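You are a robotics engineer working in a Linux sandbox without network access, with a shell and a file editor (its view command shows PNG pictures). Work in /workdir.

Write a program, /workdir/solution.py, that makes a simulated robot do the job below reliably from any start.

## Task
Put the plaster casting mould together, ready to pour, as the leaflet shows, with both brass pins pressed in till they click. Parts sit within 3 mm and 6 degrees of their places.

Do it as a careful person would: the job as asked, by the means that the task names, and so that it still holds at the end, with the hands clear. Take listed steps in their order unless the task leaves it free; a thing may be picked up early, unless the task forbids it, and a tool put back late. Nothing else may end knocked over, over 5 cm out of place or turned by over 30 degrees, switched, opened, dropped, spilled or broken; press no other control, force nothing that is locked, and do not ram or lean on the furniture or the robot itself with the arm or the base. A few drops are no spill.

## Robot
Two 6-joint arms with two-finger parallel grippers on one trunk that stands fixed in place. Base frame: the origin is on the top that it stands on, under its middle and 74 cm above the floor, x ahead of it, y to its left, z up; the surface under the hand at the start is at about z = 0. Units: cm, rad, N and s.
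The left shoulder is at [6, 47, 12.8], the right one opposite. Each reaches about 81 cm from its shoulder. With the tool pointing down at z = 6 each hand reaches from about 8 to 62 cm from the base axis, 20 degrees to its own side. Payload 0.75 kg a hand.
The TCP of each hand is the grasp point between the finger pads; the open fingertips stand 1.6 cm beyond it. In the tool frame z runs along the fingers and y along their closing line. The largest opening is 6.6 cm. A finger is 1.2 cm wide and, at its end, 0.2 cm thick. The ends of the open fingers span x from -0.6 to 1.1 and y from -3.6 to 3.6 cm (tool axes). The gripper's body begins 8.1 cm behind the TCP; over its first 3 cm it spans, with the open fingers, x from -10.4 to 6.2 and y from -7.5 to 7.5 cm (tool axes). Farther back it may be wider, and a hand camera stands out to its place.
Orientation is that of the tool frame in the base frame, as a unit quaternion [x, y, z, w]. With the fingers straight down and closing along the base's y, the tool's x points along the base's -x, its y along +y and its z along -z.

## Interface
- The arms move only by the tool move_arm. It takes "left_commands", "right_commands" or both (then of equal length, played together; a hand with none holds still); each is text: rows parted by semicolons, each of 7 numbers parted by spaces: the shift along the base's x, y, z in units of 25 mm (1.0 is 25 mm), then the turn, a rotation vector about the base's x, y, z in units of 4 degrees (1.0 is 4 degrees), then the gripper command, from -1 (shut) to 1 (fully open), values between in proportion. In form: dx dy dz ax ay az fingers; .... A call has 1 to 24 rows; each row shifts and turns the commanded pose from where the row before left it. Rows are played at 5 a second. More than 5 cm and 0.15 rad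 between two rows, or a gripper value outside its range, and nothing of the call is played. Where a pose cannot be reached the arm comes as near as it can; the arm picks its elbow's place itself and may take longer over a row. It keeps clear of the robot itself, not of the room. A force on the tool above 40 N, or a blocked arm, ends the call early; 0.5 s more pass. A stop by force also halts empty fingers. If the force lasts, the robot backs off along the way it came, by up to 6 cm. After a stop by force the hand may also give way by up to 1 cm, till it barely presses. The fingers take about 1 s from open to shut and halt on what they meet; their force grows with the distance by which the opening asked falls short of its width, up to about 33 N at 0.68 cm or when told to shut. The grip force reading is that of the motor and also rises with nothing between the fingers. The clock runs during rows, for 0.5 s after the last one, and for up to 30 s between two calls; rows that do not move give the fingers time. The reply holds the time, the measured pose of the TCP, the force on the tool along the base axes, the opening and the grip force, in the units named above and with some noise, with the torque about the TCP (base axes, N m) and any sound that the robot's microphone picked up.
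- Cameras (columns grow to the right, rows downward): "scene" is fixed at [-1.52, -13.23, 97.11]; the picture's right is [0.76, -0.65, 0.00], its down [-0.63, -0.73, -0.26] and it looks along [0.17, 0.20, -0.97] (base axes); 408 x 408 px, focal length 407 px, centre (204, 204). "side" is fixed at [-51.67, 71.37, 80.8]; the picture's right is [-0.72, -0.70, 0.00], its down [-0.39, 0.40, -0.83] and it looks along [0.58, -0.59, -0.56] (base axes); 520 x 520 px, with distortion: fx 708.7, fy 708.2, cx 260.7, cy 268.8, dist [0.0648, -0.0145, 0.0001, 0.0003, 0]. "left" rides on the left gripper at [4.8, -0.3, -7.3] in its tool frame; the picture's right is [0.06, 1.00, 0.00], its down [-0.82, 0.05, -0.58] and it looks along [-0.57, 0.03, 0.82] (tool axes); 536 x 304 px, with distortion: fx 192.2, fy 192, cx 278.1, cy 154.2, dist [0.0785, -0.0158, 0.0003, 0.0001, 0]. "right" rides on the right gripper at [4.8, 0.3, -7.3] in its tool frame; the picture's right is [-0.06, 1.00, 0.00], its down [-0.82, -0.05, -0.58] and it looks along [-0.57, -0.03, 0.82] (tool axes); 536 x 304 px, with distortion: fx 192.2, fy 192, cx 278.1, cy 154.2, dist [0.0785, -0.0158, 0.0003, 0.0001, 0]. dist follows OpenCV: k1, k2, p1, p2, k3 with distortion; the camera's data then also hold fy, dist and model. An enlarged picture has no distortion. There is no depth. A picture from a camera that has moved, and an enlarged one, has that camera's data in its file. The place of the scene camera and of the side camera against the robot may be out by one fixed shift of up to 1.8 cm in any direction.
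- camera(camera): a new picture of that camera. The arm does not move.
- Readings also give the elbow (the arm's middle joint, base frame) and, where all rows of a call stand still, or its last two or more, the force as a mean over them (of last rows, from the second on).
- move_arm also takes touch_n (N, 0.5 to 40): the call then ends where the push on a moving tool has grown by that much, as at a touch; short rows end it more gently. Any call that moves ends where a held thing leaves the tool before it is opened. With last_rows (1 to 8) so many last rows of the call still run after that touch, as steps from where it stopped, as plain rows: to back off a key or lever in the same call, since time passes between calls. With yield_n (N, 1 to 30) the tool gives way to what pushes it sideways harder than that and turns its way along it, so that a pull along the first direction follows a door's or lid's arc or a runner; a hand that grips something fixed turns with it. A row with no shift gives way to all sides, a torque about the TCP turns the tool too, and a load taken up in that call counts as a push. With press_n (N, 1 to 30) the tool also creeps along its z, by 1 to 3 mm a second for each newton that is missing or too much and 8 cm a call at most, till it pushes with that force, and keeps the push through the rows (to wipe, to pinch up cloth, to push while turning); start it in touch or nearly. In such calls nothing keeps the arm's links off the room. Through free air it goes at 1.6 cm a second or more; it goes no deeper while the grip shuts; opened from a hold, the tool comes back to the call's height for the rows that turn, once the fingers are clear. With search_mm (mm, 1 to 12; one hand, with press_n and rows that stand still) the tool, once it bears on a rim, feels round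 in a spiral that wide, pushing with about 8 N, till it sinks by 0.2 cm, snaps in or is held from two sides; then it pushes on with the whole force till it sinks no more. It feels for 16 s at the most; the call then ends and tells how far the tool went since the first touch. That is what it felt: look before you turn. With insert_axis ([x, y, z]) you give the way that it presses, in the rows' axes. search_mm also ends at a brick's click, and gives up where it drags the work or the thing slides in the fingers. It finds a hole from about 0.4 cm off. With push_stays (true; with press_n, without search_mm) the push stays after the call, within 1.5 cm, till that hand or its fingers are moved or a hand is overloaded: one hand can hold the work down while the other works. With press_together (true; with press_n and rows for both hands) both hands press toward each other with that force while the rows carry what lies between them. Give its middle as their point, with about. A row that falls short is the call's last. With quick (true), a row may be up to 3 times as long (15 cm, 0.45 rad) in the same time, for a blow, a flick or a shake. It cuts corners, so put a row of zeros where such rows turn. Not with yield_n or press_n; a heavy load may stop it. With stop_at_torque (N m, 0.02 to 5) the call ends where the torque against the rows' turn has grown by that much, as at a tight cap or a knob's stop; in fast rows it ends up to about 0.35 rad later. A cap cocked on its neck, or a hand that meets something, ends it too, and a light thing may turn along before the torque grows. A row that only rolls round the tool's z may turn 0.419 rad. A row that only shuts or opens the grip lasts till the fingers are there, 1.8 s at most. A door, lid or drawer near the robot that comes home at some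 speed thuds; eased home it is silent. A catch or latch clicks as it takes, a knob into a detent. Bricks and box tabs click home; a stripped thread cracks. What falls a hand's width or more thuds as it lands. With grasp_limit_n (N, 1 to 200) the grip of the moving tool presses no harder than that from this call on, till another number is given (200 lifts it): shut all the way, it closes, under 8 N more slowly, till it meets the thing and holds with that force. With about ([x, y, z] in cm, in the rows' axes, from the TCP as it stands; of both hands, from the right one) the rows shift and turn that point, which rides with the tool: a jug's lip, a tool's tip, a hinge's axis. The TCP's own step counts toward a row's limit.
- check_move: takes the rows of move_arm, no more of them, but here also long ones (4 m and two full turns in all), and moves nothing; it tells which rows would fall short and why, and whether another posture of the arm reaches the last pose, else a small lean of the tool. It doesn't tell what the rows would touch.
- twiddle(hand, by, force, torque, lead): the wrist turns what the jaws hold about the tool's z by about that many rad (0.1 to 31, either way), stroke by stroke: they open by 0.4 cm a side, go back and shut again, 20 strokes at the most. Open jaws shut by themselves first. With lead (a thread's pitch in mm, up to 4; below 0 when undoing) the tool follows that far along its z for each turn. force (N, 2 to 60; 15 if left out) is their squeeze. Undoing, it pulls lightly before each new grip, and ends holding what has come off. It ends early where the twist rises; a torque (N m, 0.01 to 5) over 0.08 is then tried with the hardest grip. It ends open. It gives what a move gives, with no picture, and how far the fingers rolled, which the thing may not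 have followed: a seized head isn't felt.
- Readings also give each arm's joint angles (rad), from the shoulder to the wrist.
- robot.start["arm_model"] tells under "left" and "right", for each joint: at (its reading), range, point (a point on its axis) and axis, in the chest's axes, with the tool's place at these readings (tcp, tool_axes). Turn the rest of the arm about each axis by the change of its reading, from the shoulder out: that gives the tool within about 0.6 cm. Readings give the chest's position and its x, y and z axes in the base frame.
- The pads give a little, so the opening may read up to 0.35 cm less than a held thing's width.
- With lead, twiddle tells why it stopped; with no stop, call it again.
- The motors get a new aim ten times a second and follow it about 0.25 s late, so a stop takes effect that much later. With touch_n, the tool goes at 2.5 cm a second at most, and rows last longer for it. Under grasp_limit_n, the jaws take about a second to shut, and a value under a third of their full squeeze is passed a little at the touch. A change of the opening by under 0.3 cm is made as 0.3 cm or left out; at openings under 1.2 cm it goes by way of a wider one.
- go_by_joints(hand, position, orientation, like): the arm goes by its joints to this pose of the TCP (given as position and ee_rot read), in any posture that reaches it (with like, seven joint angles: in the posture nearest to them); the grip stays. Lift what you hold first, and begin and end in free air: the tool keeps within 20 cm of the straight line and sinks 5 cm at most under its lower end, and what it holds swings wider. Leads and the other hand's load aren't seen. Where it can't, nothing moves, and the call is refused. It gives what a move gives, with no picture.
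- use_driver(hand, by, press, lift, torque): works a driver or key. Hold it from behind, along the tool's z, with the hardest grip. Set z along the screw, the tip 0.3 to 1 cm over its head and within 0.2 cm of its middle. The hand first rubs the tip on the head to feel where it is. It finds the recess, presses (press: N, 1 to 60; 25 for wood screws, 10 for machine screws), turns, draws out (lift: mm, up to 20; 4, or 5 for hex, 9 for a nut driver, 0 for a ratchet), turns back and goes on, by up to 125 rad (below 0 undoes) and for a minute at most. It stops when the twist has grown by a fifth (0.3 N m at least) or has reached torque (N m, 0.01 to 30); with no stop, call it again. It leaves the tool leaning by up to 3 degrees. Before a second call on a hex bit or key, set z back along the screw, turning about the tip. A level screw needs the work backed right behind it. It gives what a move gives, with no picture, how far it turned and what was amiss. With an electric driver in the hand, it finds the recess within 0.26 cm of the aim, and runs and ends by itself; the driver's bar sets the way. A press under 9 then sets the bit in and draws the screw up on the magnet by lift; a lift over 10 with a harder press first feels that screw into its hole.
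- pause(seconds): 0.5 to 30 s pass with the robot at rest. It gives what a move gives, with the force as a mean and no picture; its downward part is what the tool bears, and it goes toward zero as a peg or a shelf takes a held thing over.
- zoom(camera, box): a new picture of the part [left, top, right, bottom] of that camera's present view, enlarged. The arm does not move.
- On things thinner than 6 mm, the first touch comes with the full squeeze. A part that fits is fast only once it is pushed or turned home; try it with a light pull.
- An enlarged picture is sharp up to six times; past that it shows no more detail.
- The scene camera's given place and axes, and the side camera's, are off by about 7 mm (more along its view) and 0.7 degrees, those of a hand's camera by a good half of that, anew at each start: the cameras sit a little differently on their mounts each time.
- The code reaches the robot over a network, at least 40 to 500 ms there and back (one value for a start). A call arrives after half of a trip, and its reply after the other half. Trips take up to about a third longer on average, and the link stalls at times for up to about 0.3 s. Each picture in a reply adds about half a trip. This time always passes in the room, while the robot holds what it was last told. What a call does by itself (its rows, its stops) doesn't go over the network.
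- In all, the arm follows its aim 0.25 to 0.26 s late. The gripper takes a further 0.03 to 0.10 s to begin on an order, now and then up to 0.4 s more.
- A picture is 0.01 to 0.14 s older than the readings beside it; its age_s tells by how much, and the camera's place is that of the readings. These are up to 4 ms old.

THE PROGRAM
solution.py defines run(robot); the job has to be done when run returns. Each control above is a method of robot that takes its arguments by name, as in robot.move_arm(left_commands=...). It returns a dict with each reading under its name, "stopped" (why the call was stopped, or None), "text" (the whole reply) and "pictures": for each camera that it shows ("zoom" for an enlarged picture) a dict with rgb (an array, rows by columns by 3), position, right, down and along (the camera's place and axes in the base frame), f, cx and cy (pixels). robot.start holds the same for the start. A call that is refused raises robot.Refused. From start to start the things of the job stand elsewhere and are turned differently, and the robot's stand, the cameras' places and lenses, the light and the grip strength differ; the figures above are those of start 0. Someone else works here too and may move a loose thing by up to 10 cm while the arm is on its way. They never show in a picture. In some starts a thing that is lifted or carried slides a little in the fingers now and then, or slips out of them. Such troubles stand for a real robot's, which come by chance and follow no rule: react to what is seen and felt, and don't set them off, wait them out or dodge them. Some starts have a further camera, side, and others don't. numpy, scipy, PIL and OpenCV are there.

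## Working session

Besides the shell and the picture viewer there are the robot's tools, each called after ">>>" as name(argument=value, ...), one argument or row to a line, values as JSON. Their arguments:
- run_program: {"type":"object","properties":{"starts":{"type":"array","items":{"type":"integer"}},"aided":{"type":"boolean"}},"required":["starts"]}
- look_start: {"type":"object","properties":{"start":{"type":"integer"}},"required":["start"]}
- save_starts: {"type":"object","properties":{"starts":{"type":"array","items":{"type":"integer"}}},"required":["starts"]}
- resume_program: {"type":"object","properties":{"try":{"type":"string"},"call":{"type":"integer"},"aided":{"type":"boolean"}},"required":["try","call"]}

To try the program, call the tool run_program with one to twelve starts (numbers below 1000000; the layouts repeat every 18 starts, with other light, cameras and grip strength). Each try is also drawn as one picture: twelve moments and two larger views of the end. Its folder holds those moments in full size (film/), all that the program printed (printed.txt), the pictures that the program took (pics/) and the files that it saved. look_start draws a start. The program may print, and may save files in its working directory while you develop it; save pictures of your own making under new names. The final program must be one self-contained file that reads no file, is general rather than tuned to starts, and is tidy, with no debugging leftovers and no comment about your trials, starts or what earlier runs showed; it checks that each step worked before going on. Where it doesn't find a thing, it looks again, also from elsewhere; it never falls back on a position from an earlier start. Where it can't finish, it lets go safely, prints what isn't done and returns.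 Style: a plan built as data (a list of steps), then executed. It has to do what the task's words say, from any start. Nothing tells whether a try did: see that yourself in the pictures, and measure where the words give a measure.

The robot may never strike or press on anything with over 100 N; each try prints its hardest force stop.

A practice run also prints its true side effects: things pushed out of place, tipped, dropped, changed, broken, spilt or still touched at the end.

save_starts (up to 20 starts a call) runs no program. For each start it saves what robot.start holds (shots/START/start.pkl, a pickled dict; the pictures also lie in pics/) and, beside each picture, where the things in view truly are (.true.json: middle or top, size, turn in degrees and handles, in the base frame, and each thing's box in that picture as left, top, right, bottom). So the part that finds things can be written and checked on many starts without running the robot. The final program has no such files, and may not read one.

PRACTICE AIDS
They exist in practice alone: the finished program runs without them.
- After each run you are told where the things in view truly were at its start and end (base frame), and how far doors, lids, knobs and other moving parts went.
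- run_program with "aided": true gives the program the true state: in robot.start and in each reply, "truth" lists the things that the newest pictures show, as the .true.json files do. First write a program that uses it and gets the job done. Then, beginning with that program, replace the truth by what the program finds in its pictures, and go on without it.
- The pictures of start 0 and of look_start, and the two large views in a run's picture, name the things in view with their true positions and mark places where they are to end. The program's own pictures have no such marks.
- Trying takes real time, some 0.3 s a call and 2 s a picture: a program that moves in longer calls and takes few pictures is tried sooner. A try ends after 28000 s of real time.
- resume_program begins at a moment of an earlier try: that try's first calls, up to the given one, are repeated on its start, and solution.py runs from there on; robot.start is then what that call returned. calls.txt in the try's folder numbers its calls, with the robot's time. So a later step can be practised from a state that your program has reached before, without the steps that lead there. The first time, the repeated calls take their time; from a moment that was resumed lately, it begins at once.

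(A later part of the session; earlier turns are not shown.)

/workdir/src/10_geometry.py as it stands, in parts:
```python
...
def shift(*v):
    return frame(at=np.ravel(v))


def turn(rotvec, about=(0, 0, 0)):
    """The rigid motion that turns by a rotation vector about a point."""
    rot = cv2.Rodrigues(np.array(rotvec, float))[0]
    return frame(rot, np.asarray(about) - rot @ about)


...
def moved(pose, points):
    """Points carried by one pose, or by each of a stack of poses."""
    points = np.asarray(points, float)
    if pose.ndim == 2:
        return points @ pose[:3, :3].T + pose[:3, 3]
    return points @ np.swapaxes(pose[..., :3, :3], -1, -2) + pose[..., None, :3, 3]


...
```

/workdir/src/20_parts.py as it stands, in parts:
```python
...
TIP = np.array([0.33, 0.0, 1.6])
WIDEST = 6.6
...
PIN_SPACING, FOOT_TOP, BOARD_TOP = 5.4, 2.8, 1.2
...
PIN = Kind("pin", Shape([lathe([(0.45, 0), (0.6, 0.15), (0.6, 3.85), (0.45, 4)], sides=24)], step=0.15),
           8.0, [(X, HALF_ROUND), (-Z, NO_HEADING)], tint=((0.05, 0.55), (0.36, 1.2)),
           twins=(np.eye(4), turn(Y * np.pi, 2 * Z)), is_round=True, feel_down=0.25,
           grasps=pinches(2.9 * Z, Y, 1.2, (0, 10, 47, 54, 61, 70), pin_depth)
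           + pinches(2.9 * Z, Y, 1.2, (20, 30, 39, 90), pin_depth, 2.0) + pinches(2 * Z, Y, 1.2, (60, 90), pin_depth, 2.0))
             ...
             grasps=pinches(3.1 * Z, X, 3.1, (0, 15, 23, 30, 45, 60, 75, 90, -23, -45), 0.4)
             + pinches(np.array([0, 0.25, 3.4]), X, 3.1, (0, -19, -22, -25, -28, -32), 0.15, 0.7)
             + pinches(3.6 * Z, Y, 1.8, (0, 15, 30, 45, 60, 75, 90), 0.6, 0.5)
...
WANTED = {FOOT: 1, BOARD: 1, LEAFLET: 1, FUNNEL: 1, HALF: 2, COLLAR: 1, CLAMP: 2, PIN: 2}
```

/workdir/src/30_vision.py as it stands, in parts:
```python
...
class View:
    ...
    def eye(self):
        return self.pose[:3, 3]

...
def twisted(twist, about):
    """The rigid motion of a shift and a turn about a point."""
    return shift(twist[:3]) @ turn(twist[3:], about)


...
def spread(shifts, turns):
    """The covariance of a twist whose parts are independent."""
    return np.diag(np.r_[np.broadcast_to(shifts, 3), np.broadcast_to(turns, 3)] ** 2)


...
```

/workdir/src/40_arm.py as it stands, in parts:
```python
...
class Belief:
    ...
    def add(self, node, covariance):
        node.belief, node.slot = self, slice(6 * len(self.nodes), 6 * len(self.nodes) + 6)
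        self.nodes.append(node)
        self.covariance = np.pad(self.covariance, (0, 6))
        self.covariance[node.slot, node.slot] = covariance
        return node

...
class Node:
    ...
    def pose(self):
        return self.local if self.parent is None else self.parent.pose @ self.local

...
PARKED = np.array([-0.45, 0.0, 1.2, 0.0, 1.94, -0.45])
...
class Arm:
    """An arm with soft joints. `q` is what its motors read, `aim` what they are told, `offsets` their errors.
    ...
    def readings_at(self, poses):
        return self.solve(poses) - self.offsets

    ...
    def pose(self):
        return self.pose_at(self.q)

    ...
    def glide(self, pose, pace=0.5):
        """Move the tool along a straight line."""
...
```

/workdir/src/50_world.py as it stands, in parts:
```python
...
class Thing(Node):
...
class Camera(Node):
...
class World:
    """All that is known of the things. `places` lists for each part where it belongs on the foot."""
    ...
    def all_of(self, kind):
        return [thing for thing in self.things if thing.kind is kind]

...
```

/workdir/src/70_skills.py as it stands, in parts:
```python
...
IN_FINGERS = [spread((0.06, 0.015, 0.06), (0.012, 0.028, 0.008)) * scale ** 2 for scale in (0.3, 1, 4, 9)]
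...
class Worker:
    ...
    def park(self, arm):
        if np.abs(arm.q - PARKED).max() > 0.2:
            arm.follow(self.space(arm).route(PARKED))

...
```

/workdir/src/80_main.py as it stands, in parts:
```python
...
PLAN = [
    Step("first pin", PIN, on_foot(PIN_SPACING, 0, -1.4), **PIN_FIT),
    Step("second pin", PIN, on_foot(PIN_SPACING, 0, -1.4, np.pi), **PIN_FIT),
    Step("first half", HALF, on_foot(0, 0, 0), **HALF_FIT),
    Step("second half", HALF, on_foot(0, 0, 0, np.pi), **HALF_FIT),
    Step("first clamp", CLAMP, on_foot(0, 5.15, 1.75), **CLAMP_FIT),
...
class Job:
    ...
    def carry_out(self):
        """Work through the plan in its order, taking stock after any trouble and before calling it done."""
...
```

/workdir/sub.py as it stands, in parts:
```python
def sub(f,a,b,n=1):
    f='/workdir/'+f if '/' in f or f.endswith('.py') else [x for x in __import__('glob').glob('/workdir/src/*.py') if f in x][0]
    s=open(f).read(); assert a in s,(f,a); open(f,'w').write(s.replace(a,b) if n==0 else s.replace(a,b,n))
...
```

```bash
cd /workdir && cat src/70_*.py
```

```text
# ------------------------------------------------------------------ what the hands do

NUDGES = 0.12 * np.array([(0, 0, 0), (0, 0, 0), (1, 1, 0), (-1, -1, 0), (1, -1, 0), (-1, 1, 0)])
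IN_FINGERS = [spread((0.06, 0.015, 0.06), (0.012, 0.028, 0.008)) * scale ** 2 for scale in (0.3, 1, 4, 9)]
AT_REST = [spread((0.06, 0.06, 0.08), 0.02) * scale ** 2 for scale in (1, 4, 10)]
SEATED = [spread(0.1, (0.004, 0.004, 0.03)), *AT_REST]


class Worker:
    def __init__(self, world):
        self.world = world

    def space(self, arm, without=()):
        return Space(arm, Terrain(self.world.obstacles(without)), slack=0.018 if arm.held else 0.0)

    # -------------------------------------------------------------- getting about

    def park(self, arm):
        if np.abs(arm.q - PARKED).max() > 0.2:
            arm.follow(self.space(arm).route(PARKED))

    def travel(self, arm, pose):
        for other in self.world.arms:
            if other is not arm:
                self.park(other)
        arm.follow(self.space(arm).route(arm.readings_at(pose)))

    def get_ready(self):
        """Take both arms up above all things, and aside."""
        for arm in self.world.arms:
            arm.take_over(max(33 - arm.pose[2, 3], 1.0))
            arm.follow([np.r_[arm.q[0], PARKED[1:5], arm.q[5]], PARKED])

    def get_clear(self, arm):
        """Bring a hand out into free air and set down what it still holds."""
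        if arm.held and not self.still_holds(arm):
            self.world.forget(arm.held)
            arm.held = None
        if self.space(arm).least_room(arm.q) < 2:
            ways = [Z] if arm.held else [-arm.pose[:3, 2], unit(Z - arm.pose[:3, 2]), Z]
            for pose in (shift(distance * way) @ arm.pose for distance in (4, 2) for way in ways):
                if posture_room(arm.readings_at(pose)) > -0.03:
                    arm.glide(pose, pace=0.3)
                    break
        if arm.astray:
            arm.take_over(1.0)
        if arm.held:
            self.set_down(arm, resting_places(self.world, arm.held),
                          resting_places(self.world, arm.held, [(-arm.held.pose[2, :3], ALL_ROUND)]))

    # -------------------------------------------------------------- looking

    def view_of(self, arm, thing, distance, earlier):
        """A picture of a thing from a hand, taken from where it shows well and unlike some earlier postures."""
        poses, costs = self.space(arm).viewpoints(thing.middle, distance)
        postures = arm.readings_at(poses)
        costs += 0.2 * np.linalg.norm(postures - arm.q, axis=1)
        for q in earlier:
            costs += 4 * np.exp(-np.linalg.norm((postures - q) * (2, 2, 2, 1, 1, 0.7), axis=1))
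        for k in np.flatnonzero(np.isfinite(costs)):
            costs[k] -= 8 * self.world.share_seen(arm.camera.lens, poses[k] @ arm.camera.local, thing)
        if np.isfinite(costs.min()):
            self.travel(arm, poses[costs.argmin()])
        earlier.append(arm.q)

    def calibrate(self, arm):
        """Learn an arm's errors by looking at the foot from postures that differ."""
        world, good = self.world, 0
        with world.belief.on_trial():
            for attempt in range(7):
                self.view_of(arm, world.foot, 28 - 2.5 * good, arm.outlooks)
                arm.set_jaws((WIDEST, 3.5, 1.5, 5.0)[attempt % 4])
                view = arm.camera.picture()
                world.observe_fingers(arm, view)
                good += bool(world.observe(arm.camera, view, world.foot, enough=0.68 - 0.01 * len(arm.outlooks)))
                if good > 1:
                    world.review(arm.camera, view, without=[world.foot])
                if good == 4:
                    arm.calibrated = True
                    return
            raise Trouble(f"the {arm.name} hand does not make out the foot")

    def hand_views(self):
        """Pictures from the hands, first of the places that the camera overhead cannot see."""
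        world, scene = self.world, self.world.fixed[0]
        spots = moved(world.board.pose, grid(np.arange(-42, 43, 1.5), np.arange(-21, 22, 1.5), [1.5]))
        spots = spots[world.obstacles()[map_cells(spots)] < 2]
        unseen = np.where(in_sight(scene.current(scene.lens), spots, world.screens(scene)), 0.05, 1.0)
        for mirage in world.mirages[-2:]:
            unseen[np.linalg.norm((spots - mirage.middle)[:, :2], axis=1) < 4] = 10
        near = np.linalg.norm(spots[:, None] - spots, axis=2) < 9
        for _ in range(10):
            spot, options = spots[np.argmax(near @ unseen)], []
            for arm in world.arms:
                poses, costs = self.space(arm).viewpoints(spot, 26)
                for pose in poses[costs < min(costs.min() + 1.5, 6)]:
                    lens = View(arm.camera.lens.rgb, pose @ arm.camera.local, arm.camera.lens.f, arm.camera.lens.centre)
                    seen = np.linalg.norm(spots - lens.eye, axis=1) < 36
                    seen[seen] = in_sight(lens, spots[seen], [(*thing.item, 0.5) for thing in world.things
                                                              if thing.kind is not BOARD])
                    options.append((unseen @ seen, arm, pose, seen))
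            unseen[np.linalg.norm(spots - spot, axis=1) < 9] *= 0.5
            if options:
                _, arm, pose, seen = max(options, key=lambda option: option[0])
                unseen[seen] *= 0.03
                self.travel(arm, pose)
                arm.set_jaws(WIDEST)
                yield arm, arm.camera.picture()

    def survey(self):
        """Bring what is known of all things up to date with the fixed cameras."""
        world = self.world
        for arm in world.arms:
            self.park(arm)
        for camera in world.fixed:
            view = camera.mosaic()
            for thing in world.review(camera, view):
                if camera is world.fixed[0]:
                    world.forget(thing)
            for kind in world.missing():
                world.find(camera, view, kind)
            if camera is world.fixed[0] and camera.white is not None:
                world.map_cloth(camera, view)
            if not world.missing():
                break
        if {BOARD, FOOT} & set(world.missing()):
            raise Trouble("the foot on its board is not to be seen")

    def shows(self, arm, thing, earlier):
        """Whether a thing is borne out from a new side."""
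        self.view_of(arm, thing, 17, earlier)
        arm.set_jaws(WIDEST)
        return self.world.refit(arm.camera, arm.camera.picture(), thing, AT_REST, shift(thing.kind.shape.centre))

    def search(self, kinds):
        """Look with the hands for things that the fixed cameras do not show."""
        world = self.world
        for arm, view in self.hand_views():
            world.review(arm.camera, view)
            known = list(world.things)
            for kind in world.missing():
                world.find(arm.camera, view, kind)
            for thing in [thing for thing in world.things if thing not in known]:
                if not self.shows(arm, thing, [arm.q]):
                    world.forget(thing)
            if not kinds & set(world.missing()):
                return

    # -------------------------------------------------------------- picking up

    def confirm(self, arm, thing):
        """Look closely at a thing that is about to be taken, and at its neighbours."""
        world, view, stand = self.world, arm.camera.picture(), arm.pose
        world.observe_fingers(arm, view)
        is_there = world.refit(arm.camera, view, thing, AT_REST, shift(thing.kind.shape.centre))
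        for other in world.review(arm.camera, view, without=[thing]):
            verdict = world.look([other], world.fixed)[0]
            if verdict is False or (verdict is None and not other.doubted):
                other.doubted = True
                raise Trouble(f"the {other.kind.name} seems to have been moved")
        if is_there is None and (is_there := self.shows(arm, thing, [arm.q])):
            self.travel(arm, stand)
        if not is_there:
            if world.look([thing], world.fixed) == [True]:
                world.mirages.append(thing)
            world.forget(thing)
            raise Trouble(f"the {thing.kind.name} is not where it was thought to be")

    def pick(self, transfer):
        """Take a part and lift it. Does nothing if a close look shows that the grasp has to be chosen anew."""
        thing, arm, grasp, kind = transfer.thing, transfer.arm, transfer.grasp, transfer.thing.kind
        thing.displace(transfer.variant)

        def cost():
            return self.space(arm, [thing]).rate_grasps(kind, [grasp], thing.pose)[0, 0]

        planned = cost()
        self.travel(arm, backed(thing.pose @ grasp.pose, STAND_OFF))
        arm.set_jaws(WIDEST)
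        self.confirm(arm, thing)
        if cost() > planned + 1.5:
            return
        arm.set_jaws(grasp.opening)
        arm.settle(backed(thing.pose @ grasp.pose, 2.4), within=0.15)
        if self.world.look([thing], [arm.camera]) == [False]:
            raise Trouble(f"the {kind.name} has gone from under the hand")
        arm.settle(backed(thing.pose @ grasp.pose, 1.2), within=0.09)
        way = (thing.pose @ grasp.pose - arm.pose)[:3, 3] - kind.feel_down * Z
        blocked = arm.push(unit(way), np.linalg.norm(way), limit=4) < np.linalg.norm(way) - 0.9
        if not blocked:
            arm.set_jaws(0)
        if blocked or not -0.5 < arm.width - grasp.width < 0.35:
            arm.failures.append(thing.pose @ grasp.pose)
            arm.set_jaws(max(grasp.opening, arm.width + 0.4 * (not blocked)))
            raise Trouble(f"the fingers did not get the {kind.name}")
        arm.held, arm.grasp, thing.goal = thing, grasp, None
        thing.ride_on(arm)
        thing.loosen(spread((0.05, 0.2, 0.05), (0.06, 0.04, 0.06)), arm.pose @ shift(TIP))
        arm.glide(raised(arm.pose, LIFT), pace=0.3)
        self.check_hold(arm, arm.camera.picture())

    @staticmethod
    def still_holds(arm):
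        return arm.width > min(0.6 * arm.grasp.width, 1.5)

    def check_hold(self, arm, view):
        """See how the part lies in the fingers, and that it is still there."""
        thing = arm.held
        if not self.still_holds(arm) or self.world.refit(arm.camera, view, thing, IN_FINGERS,
                                                         inverse(thing.local) @ shift(TIP)) is False:
            raise Trouble(f"the {thing.kind.name} has slipped in the {arm.name} hand")

    # -------------------------------------------------------------- putting down

    @staticmethod
    def hold(arm):
        return Grasp(inverse(arm.held.local), arm.grasp.width, 0.0)

    def sight(self, arm, goal, cameras=()):
        """Look at the held part and at what is to take it."""
        world, view = self.world, arm.camera.picture()
        self.check_hold(arm, view)
        if world.observe(arm.camera, view, goal.foot) is False and world.look([goal.foot], world.fixed) != [True]:
            raise Trouble("the foot is not where it was thought to be")
        for thing in world.things:
            if thing.goal:
                world.observe(arm.camera, view, thing)
        world.look([goal.foot, *goal.bearers, arm.held], cameras)

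    def put(self, arm, goal):
        """Bring the held part over its place, lower it in, let go and see how it sits."""
        thing, step = arm.held, goal.step
        costs = self.space(arm).rate_goal(step.kind, [self.hold(arm)], goal)[..., 0]
        if not np.isfinite(costs.min()):
            raise Trouble(f"the {step.name} cannot be put in as it is held")
        drop, variant = best_index(costs)
        drop, aside = step.drops[drop], goal.pose[:3, :3] @ step.aside
        thing.displace(inverse(variants(step.kind)[variant]))

        def over(height, offset):
            return shift(height * Z + offset) @ goal.pose @ inverse(thing.local)

        def lower(limit):
            """Go down to where the part may be let go; gives the height that is left."""
            height = (thing.pose - goal.pose)[2, 3]
            return height - arm.push(-Z, height - drop + 0.5 * (drop == 0), limit, thing.local[:3, 3])

        self.travel(arm, over(step.rise, aside))
        goal.foot.may_have_moved((0.03, 0.03, 0.003), (0.0005, 0.0005, 0.004))
        self.sight(arm, goal, self.world.fixed)
        for nudge in NUDGES:
            for height, offset, within in ((0.8, 0.3 * aside, 0.12), (0.35, nudge, 0.08)):
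                arm.settle(over(step.entry + height, offset), within, thing.local[:3, 3])
                self.sight(arm, goal)
            arm.settle(over(step.entry + 0.35, nudge), 0.055, thing.local[:3, 3])
            left = lower(5)
            if left < max(drop + 0.25, step.entry - 0.35):
                break
            arm.glide(raised(arm.pose, 0.8), pace=0.2)
        else:
            raise Trouble(f"the {step.name} does not go in")
        if left > drop + 0.4:
            lower(10)
        thing.goal, thing.presses, thing.clicked = goal, 0, arm.clicked
        self.let_go(arm, goal.foot)
        self.inspect(arm, thing)

    def set_down(self, arm, *choices):
        """Lower the held part onto the board by feel, at the handiest pose of the first choice that has any."""
        thing = arm.held
        for poses in choices:
            costs = self.space(arm).rate_grasps(thing.kind, [self.hold(arm)], poses)
            if np.isfinite(costs).any():
                break
        else:
            raise Trouble(f"there is no room to set the {thing.kind.name} down")
        place, variant, _ = best_index(costs)
        tool = poses[place] @ variants(thing.kind)[variant] @ inverse(thing.local)
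        self.travel(arm, raised(tool, LIFT))
        arm.settle(raised(tool, 1.8), within=0.2)
        arm.push(-Z, 3.0, limit=4)
        self.let_go(arm, None)
        thing.may_have_moved(0.15, 0.04)
        self.world.rest(thing)

    def let_go(self, arm, base):
        thing, arm.held = arm.held, None
        thing.ride_on(base)
        arm.set_jaws(max(arm.grasp.opening, arm.width + 0.8))
        arm.glide(backed(arm.pose, 2), pace=0.2)
        arm.glide(backed(arm.pose, STAND_OFF - 2))

    def inspect(self, arm, thing):
        """See where a part has come to rest after the hand has left it."""
        world, foot, earlier = self.world, thing.goal.foot, []
        left_at, home = thing.local, inverse(foot.pose) @ thing.goal.pose
        for attempt in range(3):
            thing.local = home
            if attempt or world.share_seen(arm.camera.lens, arm.camera.pose, thing) < 0.45 \
                    or self.space(arm).rooms(arm.q, np.array(WIDEST))[0] < 0.5:
                thing.local = blend(home, left_at, 0.3)
                self.view_of(arm, thing, 17, earlier)
                thing.local = home
            arm.set_jaws(WIDEST)
            view = arm.camera.picture()
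            world.review(arm.camera, view, without=[thing])
            if world.refit(arm.camera, view, thing, SEATED, shift(thing.kind.shape.centre),
                           [left_at, blend(home, left_at, 0.5)]):
                world.look([foot, thing], world.fixed)
                return
        world.forget(thing)
        raise Trouble(f"the {thing.kind.name} has not stayed where it was put")

    def press(self, thing):
        """Push a part home from above with the shut fingertips."""
        world, goal = self.world, thing.goal
        top = Z * thing.kind.shape.corners[:, 2].max()
        turns = np.array([turn(Z * heading) @ turn((roll, pitch, 0)) @ DOWN for heading, roll, pitch in
                          grid(np.arange(0, 360, 15), np.arange(-15, 16, 5), np.arange(-35, 36, 5)) * DEG])
        touches = TIP + np.outer(np.clip(-turns[:, 2, 0] * 4, -0.4, 0.4), X)
        tools = np.array([shift(moved(thing.pose, top)) @ tool @ shift(-touch) for tool, touch in zip(turns, touches)])
        travel = max((thing.pose - goal.pose)[2, 3], 0.0)
        costs = np.array([self.space(arm, [thing]).rate([(raised(tools, up), 0.0) for up in (0, -travel, 1.5, 3.5)])
                          + 0.15 * np.linalg.norm(arm.readings_at(tools) - arm.q, axis=1)
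                          for arm in world.arms]) + 25 * (1 + turns[:, 2, 2])
        thing.presses += 1
        if not np.isfinite(costs.min()):
            raise Trouble(f"no hand can press on the {thing.kind.name}")
        hand, k = best_index(costs)
        arm = world.arms[hand]

        def over(height):
            return shift(moved(thing.pose, top) + height * Z) @ turns[k] @ shift(-touches[k])

        self.travel(arm, over(3.5))
        arm.set_jaws(4.0)
        world.look([goal.foot, thing], [arm.camera])
        arm.set_jaws(0)
        arm.settle(over(0.4), within=0.08, point=touches[k])
        arm.push(-Z, travel + 0.9, goal.step.press, touches[k])
        thing.clicked |= arm.clicked
        arm.glide(raised(arm.pose, 1.0), pace=0.2)
        arm.glide(over(3.5))
        self.inspect(arm, thing)
```

```bash
cd /workdir && cat src/80_*.py; cat devlog.py; cat build.sh dev.py sub.py
```

```text
# ------------------------------------------------------------------ the job

def on_foot(x, y, z, heading=0.0):
    return turn(Z * heading) @ shift(x, y, FOOT_TOP + z)


PIN_FIT = dict(entry=1.4, drops=(0.5, 0.85), press=33, clicks=True)
HALF_FIT = dict(entry=2.6, aside=(1.0, 0, 0))
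CLAMP_FIT = dict(entry=3.25, drops=(0.0, 0.8, 1.6, 2.4), aside=(0, 0.4, 0), rests_on=HALF, press=15)

PLAN = [
    Step("first pin", PIN, on_foot(PIN_SPACING, 0, -1.4), **PIN_FIT),
    Step("second pin", PIN, on_foot(PIN_SPACING, 0, -1.4, np.pi), **PIN_FIT),
    Step("first half", HALF, on_foot(0, 0, 0), **HALF_FIT),
    Step("second half", HALF, on_foot(0, 0, 0, np.pi), **HALF_FIT),
    Step("first clamp", CLAMP, on_foot(0, 5.15, 1.75), **CLAMP_FIT),
    Step("second clamp", CLAMP, on_foot(0, 5.15, 1.75, np.pi), **CLAMP_FIT),
    Step("collar", COLLAR, on_foot(0, 0, 9.55), entry=0.65, rests_on=HALF, press=8),
    Step("funnel", FUNNEL, on_foot(0, 0, 10.75), entry=2.0, rests_on=COLLAR),
]

ALLOWED = np.array([0.3, 6 * DEG])
MOST_MOVES, MOST_TRIES, MOST_REPEATS = 70, 4, 6


def misfit(kind, pose, place):
    """How far a part's middle is from where it belongs, and by how much it is turned."""
    distance = np.linalg.norm(moved(pose, kind.shape.centre) - moved(place, kind.shape.centre))
    twins = pose @ np.array(kind.twins)
    if kind.is_round:
        return np.array([distance, angle_between(twins[:, :3, 2], place[:3, 2]).min()])
    return np.array([distance, np.linalg.norm(rotvec_of(inverse(place) @ twins), axis=1).min()])


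class Job:
    def __init__(self, robot, plan):
        self.robot, self.plan = robot, plan
        self.world = World(robot, [(step.kind, step.place) for step in plan])
        self.worker = Worker(self.world)
        self.tries = dict.fromkeys(plan, 0)

    def fitted(self, step):
        return next((thing for thing in self.world.things if thing.goal and thing.goal.step is step), None)

    def goal(self, step):
        return Goal(step, self.world.foot, [thing for thing in self.world.all_of(step.rests_on) if thing.goal])

    def is_done(self, step):
        """Whether a step's part sits right: with a margin at first, and just within bounds once that proves hard."""
        thing = self.fitted(step)
        if thing is None:
            return False
        built_on = any(self.fitted(later) for later in self.plan[self.plan.index(step) + 1:])
        share = 1.0 if built_on or self.tries[step] > 2 else 0.7
        if step.clicks and not thing.clicked and thing.presses < 2:
            return False
        return bool(np.all(misfit(step.kind, thing.local, step.place) < share * ALLOWED))

    def left_to_do(self):
        return [step for step in self.plan if not self.is_done(step)]

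    def take_stock(self):
        """Free the hands, find all things anew, and see which of them are in their places."""
        world, worker = self.world, self.worker
        for arm in world.arms:
            worker.get_clear(arm)
        worker.survey()
        for arm in world.arms[::-1]:
            if not arm.calibrated:
                worker.calibrate(arm)
        if set(world.missing()) & set(PARTS):
            worker.search(set(world.missing()) & set(PARTS))
        for step in self.plan:
            for thing in world.all_of(step.kind):
                near = np.all(misfit(step.kind, thing.pose, world.foot.pose @ step.place) < ALLOWED)
                if near and not thing.goal and not self.fitted(step):
                    thing.displace(min(variants(step.kind),
                                       key=lambda variant: gap(thing.pose @ variant, world.foot.pose @ step.place)[1]))
                    thing.goal = self.goal(step)
                    thing.ride_on(world.foot)

    def bring(self, step):
        """Carry a loose part to a step's place, or to where it can be taken better."""
        world, worker, goal = self.world, self.worker, self.goal(step)
        loose = [thing for thing in world.all_of(step.kind) if not thing.goal]
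        in_the_way = [thing for thing in loose if np.linalg.norm((thing.pose - goal.pose)[:2, 3]) < thing.kind.shape.radius]
        if not loose:
            raise Trouble(f"the {step.name} is not to be found")
        for by_relay in (False, True):
            transfer = min((plan_transfer(world, thing, goal, by_relay) for thing in in_the_way or loose),
                           key=lambda option: option.cost)
            if transfer.cost < 1.3 * RELAY_COST:
                break
        if not np.isfinite(transfer.cost):
            raise Trouble(f"no way was found to bring the {step.name}")
        worker.pick(transfer)
        if transfer.arm.held and transfer.stop is None:
            self.tries[step] += 1
            worker.put(transfer.arm, goal)
        elif transfer.arm.held:
            worker.set_down(transfer.arm, transfer.stop[None])

    def advance(self, step):
        """Make one move toward getting a step done."""
        thing = self.fitted(step)
        if thing is None:
            self.bring(step)
            return
        offset = (thing.pose - thing.goal.pose)[:3, 3]
        upright = np.linalg.norm(offset[:2]) < 0.4 and misfit(step.kind, thing.local, step.place)[1] < 12 * DEG
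        if upright and (step.clicks or offset[2] > 0.15) and step.press and thing.presses < (4 if step.clicks else 2):
            self.worker.press(thing)
        elif thing.clicked or self.tries[step] >= MOST_TRIES or self.fitted(self.plan[-1]) not in (None, thing):
            raise GiveUp(f"the {step.name} cannot be made to sit right")
        else:
            thing.goal = None
            thing.ride_on(None)

    def carry_out(self):
        """Work through the plan in its order, taking stock after any trouble and before calling it done."""
        self.worker.get_ready()
        up_to_date, troubles = False, []
        for _ in range(MOST_MOVES):
            try:
                if not up_to_date or not self.left_to_do():
                    self.take_stock()
                    up_to_date = True
                    if not self.left_to_do():
                        return
                self.advance(self.left_to_do()[0])
            except (Trouble, self.robot.Refused) as trouble:
                troubles.append(str(trouble))
                if troubles.count(troubles[-1]) > MOST_REPEATS:
                    raise GiveUp(trouble) from trouble
                print(f"Looking afresh, since {trouble}")
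                up_to_date = False

    def withdraw(self):
        """Leave nothing in the hands, and the hands clear of everything."""
        for arm in self.world.arms:
            try:
                self.worker.get_clear(arm)
                self.worker.park(arm)
            except (Trouble, self.robot.Refused) as trouble:
                print(f"The {arm.name} arm stays where it is: {trouble}")


def run(robot):
    job = Job(robot, PLAN)
    try:
        job.carry_out()
    except (GiveUp, Trouble, robot.Refused) as reason:
        print(f"Giving up: {reason}")
    job.withdraw()
    left = [step.name for step in job.left_to_do()]
    print(f"Not done: {', '.join(left)}" if left else "The mould is together and ready to pour.")


# ================================================================== practice logging (not in the final program)
import time as _time, pickle as _pickle, traceback as _tb, os as _os
np.set_printoptions(precision=2, suppress=True, linewidth=200)
_LOG = open("log.txt", "w"); _S = dict(n=0, t=0.0, img=0, depth=0, w=None, truth={}); _REC = []
def _log(*a):
    print(f"{_S['n']:4d} {_S['t']:6.1f} " + "  " * _S['depth'] + " ".join(str(x) for x in a), file=_LOG, flush=True)
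def _short(a):
    if isinstance(a, Thing): return f"{a.kind.name}@{np.round(a.middle, 1)}"
    if isinstance(a, (Arm, Camera, Kind)) or type(a).__name__ == "Step": return a.name
    if isinstance(a, Transfer):
        return f"T({_short(a.thing)} cost {a.cost:.1f} {a.arm.name} lean {np.degrees(np.arccos(-a.grasp.pose[2, 2])):.0f} w{a.grasp.width} {'' if a.stop is None else 'stop ' + _short(a.stop)})"
    if isinstance(a, Goal): return f"G({np.round(a.pose[:3, 3], 2)})"
    if isinstance(a, np.ndarray) and a.shape == (4, 4): return f"P({np.round(a[:3, 3], 1)} z{np.round(a[:3, 2], 2)} x{np.round(a[:3, 0], 2)})"
    if isinstance(a, np.ndarray) and a.ndim == 3: return f"{len(a)} poses"
    if isinstance(a, set): a = list(a)
    if isinstance(a, View): return "view"
    if isinstance(a, float): return f"{a:.2f}"
    if isinstance(a, (list, tuple)): return "[" + ",".join(_short(x) for x in a) + "]"
    return str(a)
def _dump():
    w = _S['w']
    _pickle.dump(dict(things=[(t.kind.name, t.pose, t.goal and t.goal.step.name, t.parent.name if t.parent in w.arms else None) for t in w.things], cloth=w.cloth.astype(np.float16),
        arms=[(a.q, a.offsets, a.width, a.grasp and a.grasp.width, a.camera.local) for a in w.arms]), open(f"world{_S['n']:04d}.pkl", "wb"))
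def _true(thing):
    T = _S['truth']; f = T.get("foot"); c = [t for t in T.get(thing.kind.name, []) if np.linalg.norm(np.array(t["centre"]) - thing.middle) < 6]
    if not f or not c: return ""
    t = min(c, key=lambda t: np.linalg.norm(np.array(t["centre"]) - f[0]["centre"] - thing.middle + _S['w'].foot.middle))
    d = _S['w'].foot.pose[:3, :3].T @ (np.array(t["centre"]) - f[0]["centre"]) + (0, 0, 1.4) - moved(thing.goal.step.place, thing.kind.shape.centre)
    return f"TRUE {np.round(10 * d)} t{t['tilt']} footerr {np.round(10 * (_S['w'].foot.middle - f[0]['centre']))}"
def _trace(cls, name):
    f = getattr(cls, name)
    def g(self, *a, **k):
        _log(">", name, *map(_short, a)); _S['depth'] += 1
        try: r = f(self, *a, **k)
        except Trouble as e:
            if not getattr(e, "told", 0): _log("TROUBLE", e); e.told = 1; _dump(); _S.setdefault("troubles", []).append(f"{_S['n']}:{e}")
            raise
        finally: _S['depth'] -= 1
        if r is not None: _log("<", name, _short(r))
        if name == "take_stock": _dump()
        if name == "inspect": _log("SITS", a[1].goal.step.name, np.round(10 * (moved(a[1].local, a[1].kind.shape.centre) - moved(a[1].goal.step.place, a[1].kind.shape.centre)), 1), f"{np.degrees(misfit(a[1].kind, a[1].local, a[1].goal.step.place)[1]):.1f}deg", _true(a[1]))
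        return r
    setattr(cls, name, g)
for _c, _ns in ((Worker, "travel calibrate survey search pick put press inspect let_go get_clear set_down"), (Job, "advance take_stock"), (World, "forget")):
    for _n in _ns.split():
        if hasattr(_c, _n): _trace(_c, _n)
def _overlay(view, items, old, screens, text, name):
    c = np.vstack([moved(p, s.corners) for s, p in items]); px = view.project(c)
    lo, hi = np.clip(px.min(0), 0, view.size), np.clip(px.max(0), 0, view.size); m = 0.3 * (hi - lo).max() + 15
    k = 420 / min((hi - lo).max() + 2 * m, view.size.max()); v = view.cut(lo - m, hi + m, k)
    im = np.ascontiguousarray(v.rgb[..., ::-1]); im = np.clip(im * (190 / max(np.percentile(im, 97), 60)), 0, 255).astype(np.uint8)
    for it, col, r in ((old, (0, 0, 255), 8), (items, (0, 255, 0), 12)):
        for p in expected_edges(v, it, screens).pixels: cv2.circle(im, (int(p[0] * 16), int(p[1] * 16)), r, col, -1, cv2.LINE_AA, 4)
    cv2.putText(im, text, (3, 14), 0, 0.45, (0, 255, 255), 1, cv2.LINE_AA)
    _S['img'] += 1; cv2.imwrite(f"o{_S['img']:04d}_{name}.jpg", im, [cv2.IMWRITE_JPEG_QUALITY, 88])
_align, _observe, _ofing, _adopt, _identify = World.align, World.observe, World.observe_fingers, World.adopt, identify
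def _al(self, camera, view, node, items, screens, detail):
    r = _align(self, camera, view, node, items, screens, detail); _S['al'] = (r, items, screens, view.pose); return r
def _ob(self, camera, view, thing, *a, **k):
    _S['al'] = None; r = _observe(self, camera, view, thing, *a, **k)
    if _S['al'] and _S['al'][0][0] is not None:
        (motion, news), items, screens, view.pose = _S['al']; q, seen = quality(view, thing.kind, motion @ items[0][1], screens)
        text = f"{camera.name} {thing.kind.name} {r} q{q:.2f} seen{seen:.2f} d{news[2] @ np.linalg.solve(news[1], news[2]):.0f}"
        if seen > 0.15 and (thing.kind is not BOARD or not camera.parent):
            _overlay(view, [(s, motion @ p) for s, p in items], items, screens, f"{_S['img'] + 1} c{_S['n']} " + text, thing.kind.name)
        _log(f"o{_S['img']}", text, "mm", np.round(news[2][:3] * 10, 1), "deg", np.round(np.degrees(news[2][3:]), 1), "sd", np.round(np.sqrt(np.diag(news[3]))[:3] * 10, 1))
    return r
def _of(self, arm, view):
    _ofing(self, arm, view); (motion, news), items, screens, view.pose = _S['al']; new = [(s, motion @ p) for s, p in items]
    text = f"fingers {agreement(view, new)[0]:.2f} w{arm.width:.2f}"; _overlay(view, new, items, screens, f"{_S['img'] + 1} " + text, "fingers")
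    _log(f"o{_S['img']}", text, np.round(news[2][:3] * 10, 1), "offsets", np.round(arm.offsets * 1000))
def _ad(self, *a):
    t = _adopt(self, *a); _log("adopt", _short(t), f"tilt {np.degrees(np.arccos(t.pose[2, 2])):.0f}"); return t
def identify(views, kind, spot, *a):
    r = _identify(views, kind, spot, *a); _log("identify", kind.name, np.round(spot, 1), f"{r[0]:.2f}"); return r
World.align, World.observe, World.observe_fingers, World.adopt = _al, _ob, _of, _ad
_settle, _follow, _set_jaws, _init = Arm.settle, Arm.follow, Arm.set_jaws, World.__init__
def _se(self, pose, within, point=TIP, **k):
    n = _S['n']; _settle(self, pose, within, point, **k)
    _log(f"settle {_S['n'] - n} calls miss mm", np.round(10 * (moved(self.pose, point) - moved(pose, point)), 1), f"{np.degrees(gap(pose, self.pose)[1]):.1f}deg")
_push, _send = Arm.push, Arm.send
def _pu(self, way, depth, limit, point=TIP):
    _S['push'] = (moved(self.pose, point), point, []); r = _push(self, way, depth, limit, point)
    _log(f"push {depth:.2f} lim {limit} -> {r:.2f}", "CLICK" * self.clicked, " ".join(_S['push'][2])); _S['push'] = None; return r
def _sn(self, *a, **k):
    _send(self, *a, **k)
    if _S.get('push'):
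        p0, point, out = _S['push']; d = 10 * (moved(self.pose, point) - p0); out.append("%.0f,%.0f,%.1f|%.0f,%.0f,%.0f" % (*d, *self.force))
def _sj(self, opening, **k):
    _set_jaws(self, opening, **k); _log(f"jaws {opening:.2f} -> {self.width}")
def _in(self, *a): _init(self, *a); _S['w'] = self
Arm.settle, Arm.push, Arm.send, Arm.set_jaws, World.__init__ = _se, _pu, _sn, _sj, _in
class _Tap:
    def __init__(s, robot): s.r, s.start, s.Refused = robot, robot.start, robot.Refused; s.keep("start", {}, robot.start)
    def keep(s, name, k, r):
        r = dict(r); r["pictures"] = {c: {**p, "rgb": cv2.imencode(".png", p["rgb"])[1]} for c, p in r.get("pictures", {}).items()}; _REC.append((name, k, r))
    def __getattr__(s, name):
        def call(**k):
            r = getattr(s.r, name)(**k); _S['n'] += 1; _S['t'] = r.get("time", _S['t']); s.keep(name, k, r)
            T = r.get("truth") or []; T = T["things"] if isinstance(T, dict) else T
            for nm in {t["name"].split()[-1] for t in T}: _S['truth'][nm] = [t for t in T if t["name"].split()[-1] == nm]
            if "left_ft_force" in r: _S['F'] = {h: np.round(r.get(h + "_mean force", r[h + "_ft_force"]), 0) for h in ("left", "right")}
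            odd = [l for l in r["text"].splitlines() if name not in ("camera", "zoom") and not l.startswith(("time", "left", "right", "chest", "stops so far", "truth"))]
            if odd: _log("TEXT", " | ".join(odd)[:300])
            return r
        return call
_run = run
def run(robot):
    t0 = _time.process_time()
    try: _run(_Tap(robot))
    except Exception: _log(_tb.format_exc()); print(_tb.format_exc()[-250:])
    finally:
        _pickle.dump(_REC, open("rec.pkl", "wb")); w = _S['w']
        for t in w.things: _log("END", _short(t), np.round(t.local[:3, 3], 2) if t.parent else "")
        print(f"cpu {_time.process_time() - t0:.0f}")
#!/bin/sh
# sh build.sh [final]
cd /workdir
if [ "$1" = final ]; then cat src/*.py > solution.py; else cat src/*.py devlog.py > solution.py; fi
python3 -c "import ast;ast.parse(open('solution.py').read())" && wc -l solution.py
import glob,pickle,sys,os
for _f in sorted(glob.glob('/workdir/src/*.py')): exec(compile(open(_f).read(),_f,'exec'))
np.set_printoptions(precision=2,suppress=True,linewidth=200)
def draw(view,items,screens=(),col=(0,255,0),im=None,k=1):
    if im is None:
        im=np.ascontiguousarray(view.rgb[...,::-1]); im=np.clip(im*(150/np.percentile(im,90)),0,255).astype(np.uint8)
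        if k!=1: im=cv2.resize(im,None,fx=k,fy=k,interpolation=cv2.INTER_CUBIC)
    if items:
        e=expected_edges(view,items,screens)
        for p in (e.pixels+.5)*k-.5: cv2.circle(im,(int(p[0]*16),int(p[1]*16)),10,col,-1,cv2.LINE_AA,4)
    return im
def sheet(ims,path,cols=4,size=400):
    out=[]
    for im in ims:
        s=size/max(im.shape[:2]); im=cv2.resize(im,None,fx=s,fy=s,interpolation=cv2.INTER_AREA if s<1 else cv2.INTER_CUBIC); out.append(im)
    h=max(i.shape[0] for i in out); w=max(i.shape[1] for i in out)
    S=np.zeros((h*((len(out)+cols-1)//cols),w*cols,3),np.uint8)
    for k,im in enumerate(out): S[k//cols*h:k//cols*h+im.shape[0],k%cols*w:k%cols*w+im.shape[1]]=im
    cv2.imwrite(path,S)
def dataset():
    for d in sorted(glob.glob('/workdir/runs/00[78]_*')): yield d,pickle.load(open(d+'/log.pkl','rb'))
def align2d(view,items,cm=3.0,res=10):
    c=moved(items[0][1],items[0][0].centre); s=res/view.pixels_per_cm(c); v=view.cut((0,0),view.size,s); r=int(cm*res)
    maps=np.pad(heading_maps(v),((0,0),(r,r),(r,r))); e=expected_edges(v,items); e.pixels=e.pixels+r
    sc=slide(maps,e,r); i,j=np.unravel_index(sc.argmax(),sc.shape)
    return shift(view.pose[:3,:2]@np.array([j-r,i-r])/res),sc.max()
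def sub(f,a,b,n=1):
    f='/workdir/'+f if '/' in f or f.endswith('.py') else [x for x in __import__('glob').glob('/workdir/src/*.py') if f in x][0]
    s=open(f).read(); assert a in s,(f,a); open(f,'w').write(s.replace(a,b) if n==0 else s.replace(a,b,n))
def between(f,a,b,new):
    f=[x for x in __import__('glob').glob('/workdir/src/*.py') if f in x][0]
    s=open(f).read(); i=s.index(a); j=s.index(b,i) if b else len(s); open(f,'w').write(s[:i]+new+s[j:])
```

```bash
cd /workdir && cat > e1.py <<'EOF'
from sub import *
sub('20_', "(0, -19, -22, -25, -28, -32)", "(0, 19, 22, 25, 28, 32)")
EOF
python3 e1.py; sh build.sh; cat t11.py p2.sh; ls w/world* runs | head -60
```

```text
2308 solution.py
from dev import *
from t10 import truth,NAMES
from t5 import mosaic
import time,kin
class Mock:
    def __init__(s,n,L):
        s.L=L; s.start=dict([r for t,c,r in L if t=='park'][-1]); s.start['pictures']=dict(pickle.load(open(f'shots/{n%18}/start.pkl','rb'))['pictures']); s.start['pictures'].pop('side',None)
        for t,c,r in L:
            if t in('scene','side'): s.start['pictures'][t]=r['pictures'][t]
        if NOSIDE: s.start['pictures'].pop('side',None)
        s.m=mosaic(L)
    def camera(s,camera): return {'pictures':s.start['pictures']}
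    def zoom(s,camera,box):
        p=s.start['pictures'][camera]; W=p['rgb'].shape[1]; k=W/(box[2]-box[0]); o=View.of(p)
        v=View(np.zeros((W,W,3),np.uint8),o.pose,o.f*k,(np.array([p['cx'],p['cy']])-box[:2])*k-.5); v.paste(o)
        if camera=='scene': v.paste(s.m)
        for t,c,r in s.L:
            if isinstance(t,tuple) and t[0]==camera and k>3.2: v.paste(View.of(r['pictures']['zoom']))
        return {'pictures':{'zoom':dict(rgb=v.rgb,position=p['position'],right=p['right'],down=p['down'],along=p['along'],f=v.f,cx=v.centre[0]+.5,cy=v.centre[1]+.5)}}
NOSIDE='noside' in sys.argv
import dev
_id=dev.identify
def ident(views,kind,*a):
    r=_id(views,kind,*a); LOG.append(f'{kind.name[:2]}{r[0]*100:.0f}'); return r
dev.identify=ident
def report(w,n):
    T=truth(n); out=[]; o=np.array([t for t in T if t['name']=='mould foot'][0]['centre'])-w.foot.middle; o[2]=0
    for name,kind in NAMES.items():
        for t in T:
            if t['name']!=name: continue
            off={BOARD:(0,0,1.9),LEAFLET:(0,0,13.3)}.get(kind,kind.shape.centre)
            c=[(np.linalg.norm(moved(x.pose,off)+o-t['centre']),x) for x in w.all_of(kind)]
            if not c: out.append(f'{kind.name}:MISSING'); continue
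            e,x=min(c,key=lambda a:a[0]); tl=np.degrees(np.arccos(x.pose[2,2]))
            if kind is PIN: tl=min(tl,180-tl); tt=min(t['tilt'],180-t['tilt'])
            else: tt=t['tilt']
            if e>1.0 or abs(tl-tt)>6: out.append(f"{kind.name}:{e:.1f}cm tilt {tl:.0f}/{t['tilt']}")
    return out
if __name__=='__main__':
 ims=[]
 for d,L in dataset():
    n=int(d.split('start')[1])
    if len([a for a in sys.argv[1:] if a.isdigit()]) and str(n) not in sys.argv: continue
    LOG=[]; t0=time.time(); w=World(Mock(n,L),[]); cam=w.fixed[0]; m=cam.mosaic()
    for kind in WANTED: w.find(cam,m,kind)
    w.map_cloth(cam,m)
    print(n,len(w.fixed),f'{time.time()-t0:.0f}s',' '.join(LOG),report(w,n),flush=True)
    cv2.imwrite(f'w/det{n}.png',draw(cam.current(m),[t.item for t in w.things]))
    o=np.array([t for t in truth(n) if t['name']=='mould foot'][0]['centre'])-w.foot.middle; o[2]=0
    pickle.dump(([(t.kind.name,shift(o)@t.pose) for t in w.things],w.cloth,w.arms[0].robot.start),open(f'w/world{n}.pkl','wb'))
(OMP_NUM_THREADS=1 OPENBLAS_NUM_THREADS=1 python3 "$@" 25 12 13 17 18 19 > w/a.txt 2>&1 & OMP_NUM_THREADS=1 OPENBLAS_NUM_THREADS=1 python3 "$@" 22 24 27 28 29 34 > w/b.txt 2>&1; wait); cat w/a.txt w/b.txt
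w/world12.pkl
w/world13.pkl
w/world17.pkl
w/world18.pkl
w/world19.pkl
w/world22.pkl
w/world24.pkl
w/world25.pkl
w/world27.pkl
w/world28.pkl
w/world29.pkl
w/world34.pkl

runs:
002_start7
004_start3
005_start3
006_start17
006_start18
006_start19
006_start24
006_start25
006_start28
007_start25
008_start12
008_start13
008_start17
008_start18
008_start19
008_start22
008_start24
008_start27
008_start28
008_start29
008_start34
009_start7
010_start7
011_start1
011_start2
012_start2
013_start3
014_start21
014_start3
015_start3
016_start3
016_start8
017_start3
017_start6
017_start8
018_start0
018_start1
018_start2
018_start6
018_start7
018_start8
```

```bash
cd /workdir && cat > sim.py <<'EOF'
"""Offline planner simulation: perfect sight and execution, with some noise.  python3 sim.py [seed=N] [v] layouts..."""
from dev import *
import dev,time,types
KINDS={k.name:k for k in WANTED}
VERB='v' in sys.argv; SEED=int(([a[5:] for a in sys.argv if a.startswith('seed=')] or [0])[0])
class Refused(Exception): pass
def load(n):
    if str(n).endswith('.pkl'):
        d=pickle.load(open(n,'rb')); start=pickle.load(open('w/world25.pkl','rb'))[2]
        return [(k,p) for k,p,g,h in d['things']],d['cloth'].astype(np.float32),start
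    return pickle.load(open(f'w/world{n}.pkl','rb'))
def simulate(n,seed):
    things,cloth,start=load(n); rng=np.random.default_rng(seed); robot=types.SimpleNamespace(start=start,Refused=Refused)
    job=Job(robot,PLAN); w=job.world; w.cloth=cloth; OUT=[]
    jit=shift(rng.normal(0,1.0,3)*(1,1,0)) if seed else np.eye(4)
    for k,p in things: w.things.append(w.belief.add(Thing(KINDS[k],jit@p),spread(.1,.01)))
    if len(w.all_of(PIN))<2 and str(n)=='24': w.things.append(w.belief.add(Thing(PIN,shift(35.4,-14,.6)@turn(Z*rng.uniform(0,3))@turn(Y*np.pi/2)@shift(0,0,-2)),spread(.1,.01)))
    for a in w.arms:
        a.calibrated=True; a.q=a.aim=PARKED
        if seed: a.offsets=rng.normal(0,1,6)*np.array([.008,.008,.008,.03,.03,.03])
    def follow(self,corners,pace=1): self.q=self.aim=np.array(corners[-1])
    def push(self,way,depth,limit,point=TIP):
        if self.held and way[2]==-1:
            low=moved(self.held.pose,self.held.kind.shape.corners)[:,2].min()
            if limit==4: depth=min(depth,low-BOARD_TOP)
            else:
                g=S['goal']; depth=min(depth,(self.held.pose-g.pose)[2,3])
        self.q=self.aim=self.readings_at(shift(depth*way)@self.pose); self.clicked=limit>20; return depth
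    def jaws(self,o): self.width=self.held.kind and self.grasp.width if self.held else S.get('w',0) if o==0 else min(o,WIDEST)
    def settle(self,pose,within,point=TIP): self.glide(pose)
    S={}; Arm.follow,Arm.push,Arm.set_jaws,Arm.settle=follow,push,jaws,settle; Arm.take_over=lambda s,r:None
    Camera.picture=lambda s:None
    World.observe=lambda *a,**k:True; World.review=lambda *a,**k:[]; World.observe_fingers=lambda *a:None; World.look=lambda s,t,c:[True]*len(t)
    def refit(self,camera,view,thing,leeways,at,guesses=()):
        if leeways is IN_FINGERS and seed and S.pop('fresh',0):
            thing.local=shift(TIP)@twisted(rng.normal(0,1,6)*np.array([.08,.05,.1,.015,.04,.015]),np.zeros(3))@shift(-TIP)@thing.local
        return True
    World.refit=refit
    Worker.survey=lambda s:[s.park(a) for a in w.arms]; Worker.search=lambda *a:None; Worker.get_ready=lambda s:None
    def pick(self,t,*a,**k):
        S['w']=t.grasp.width; S['fresh']=1
        OUT.append(f"{t.thing.kind.name[:2]}:{t.arm.name[0]}{np.degrees(np.arccos(-t.grasp.pose[2,2])):.0f}w{t.grasp.width:.0f}c{t.cost:.1f}{'' if t.stop is None else '>'}")
        return PICK(self,t,*a,**k)
    def put(self,arm,goal): S['goal']=goal; return PUT(self,arm,goal)
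    Worker.pick,Worker.put=pick,put
    dev.print=lambda *a:OUT.append('['+' '.join(map(str,a)).replace('Looking afresh, since ','')+']')
    t0=time.time()
    try: job.carry_out()
    except (GiveUp,Trouble) as e: OUT.append(f'GIVEUP')
    print(n,f'({n%18 if isinstance(n,int) else ""}) s{seed} {time.time()-t0:.0f}s',' '.join(OUT),flush=True)
    return job
PICK,PUT=Worker.pick,Worker.put
if __name__=='__main__':
    for a in sys.argv[1:]:
        if a.isdigit() or a.endswith('.pkl'): simulate(int(a) if a.isdigit() else a,SEED)
EOF
sh p2.sh sim.py
```

```text
25 (7) s0 5s pi:r47w1c0.8 pi:r70w1c2.8 ha:r60w5c7.1> ha:r60w5c0.5 [no way was found to bring the second half] [no way was found to bring the second half] [no way was found to bring the second half] [no way was found to bring the second half] [no way was found to bring the second half] [no way was found to bring the second half] GIVEUP
12 (12) s0 12s pi:r90w1c13.0> pi:r61w1c3.2 [no way was found to bring the second pin] [no way was found to bring the second pin] [no way was found to bring the second pin] [no way was found to bring the second pin] [no way was found to bring the second pin] [no way was found to bring the second pin] GIVEUP
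13 (13) s0 14s pi:r54w1c3.4 pi:r90w1c21.0> pi:r54w1c2.0 ha:l30w5c2.1 ha:r30w5c1.1 cl:l28w3c5.7 [no way was found to bring the second clamp] [no way was found to bring the second clamp] [no way was found to bring the second clamp] [no way was found to bring the second clamp] [no way was found to bring the second clamp] [no way was found to bring the second clamp] GIVEUP
17 (17) s0 5s pi:r47w1c1.1 pi:r61w1c2.5 ha:l40w3c6.3 ha:r40w5c1.1 cl:l28w3c5.8 cl:l45w2c6.7 co:r15w5c0.0 fu:r75w5c2.7
18 (0) s0 4s pi:r61w1c2.6 pi:r70w1c2.2 ha:r70w5c1.2 ha:l80w5c5.4 cl:l28w3c5.7 cl:l15w3c0.8 co:r15w5c0.0 fu:r45w5c0.4
19 (1) s0 13s pi:l54w1c4.1 pi:r90w1c12.4> pi:r54w1c2.0 ha:r80w5c4.2 ha:l40w3c12.3> ha:r40w5c1.6 cl:l28w3c5.8 [no way was found to bring the second clamp] [no way was found to bring the second clamp] [no way was found to bring the second clamp] [no way was found to bring the second clamp] [no way was found to bring the second clamp] [no way was found to bring the second clamp] GIVEUP
22 (4) s0 10s pi:l47w1c1.8 pi:r61w1c18.8 ha:r10w5c1.8 ha:l10w5c5.2> ha:r30w5c0.2 cl:l30w2c10.5> cl:r28w3c4.9 cl:l90w2c17.7> cl:r45w2c6.6 co:r15w5c0.0 fu:r15w5c0.0
24 (6) s0 10s pi:l61w1c4.4 [no way was found to bring the second pin] [no way was found to bring the second pin] [no way was found to bring the second pin] [no way was found to bring the second pin] [no way was found to bring the second pin] [no way was found to bring the second pin] GIVEUP
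27 (9) s0 11s pi:l54w1c10.0 [no way was found to bring the second pin] [no way was found to bring the second pin] [no way was found to bring the second pin] [no way was found to bring the second pin] [no way was found to bring the second pin] [no way was found to bring the second pin] GIVEUP
28 (10) s0 7s pi:r70w1c4.4 pi:r70w1c3.3 ha:l80w5c1.8 ha:r60w3c17.5> ha:l0w5c6.2> ha:r40w5c1.2 cl:l28w3c5.7 cl:l120w3c15.4> cl:r45w3c1.6 co:r15w5c0.0 fu:r15w5c0.0
29 (11) s0 12s pi:r61w1c12.9> pi:r47w1c1.8 [no way was found to bring the second pin] [no way was found to bring the second pin] [no way was found to bring the second pin] [no way was found to bring the second pin] [no way was found to bring the second pin] [no way was found to bring the second pin] GIVEUP
34 (16) s0 7s pi:r61w1c2.1 pi:r61w1c4.2 ha:l70w5c3.7 ha:r40w5c1.1 cl:l28w3c5.7 cl:l15w3c0.8 co:r15w5c0.0 fu:r15w5c0.0
```

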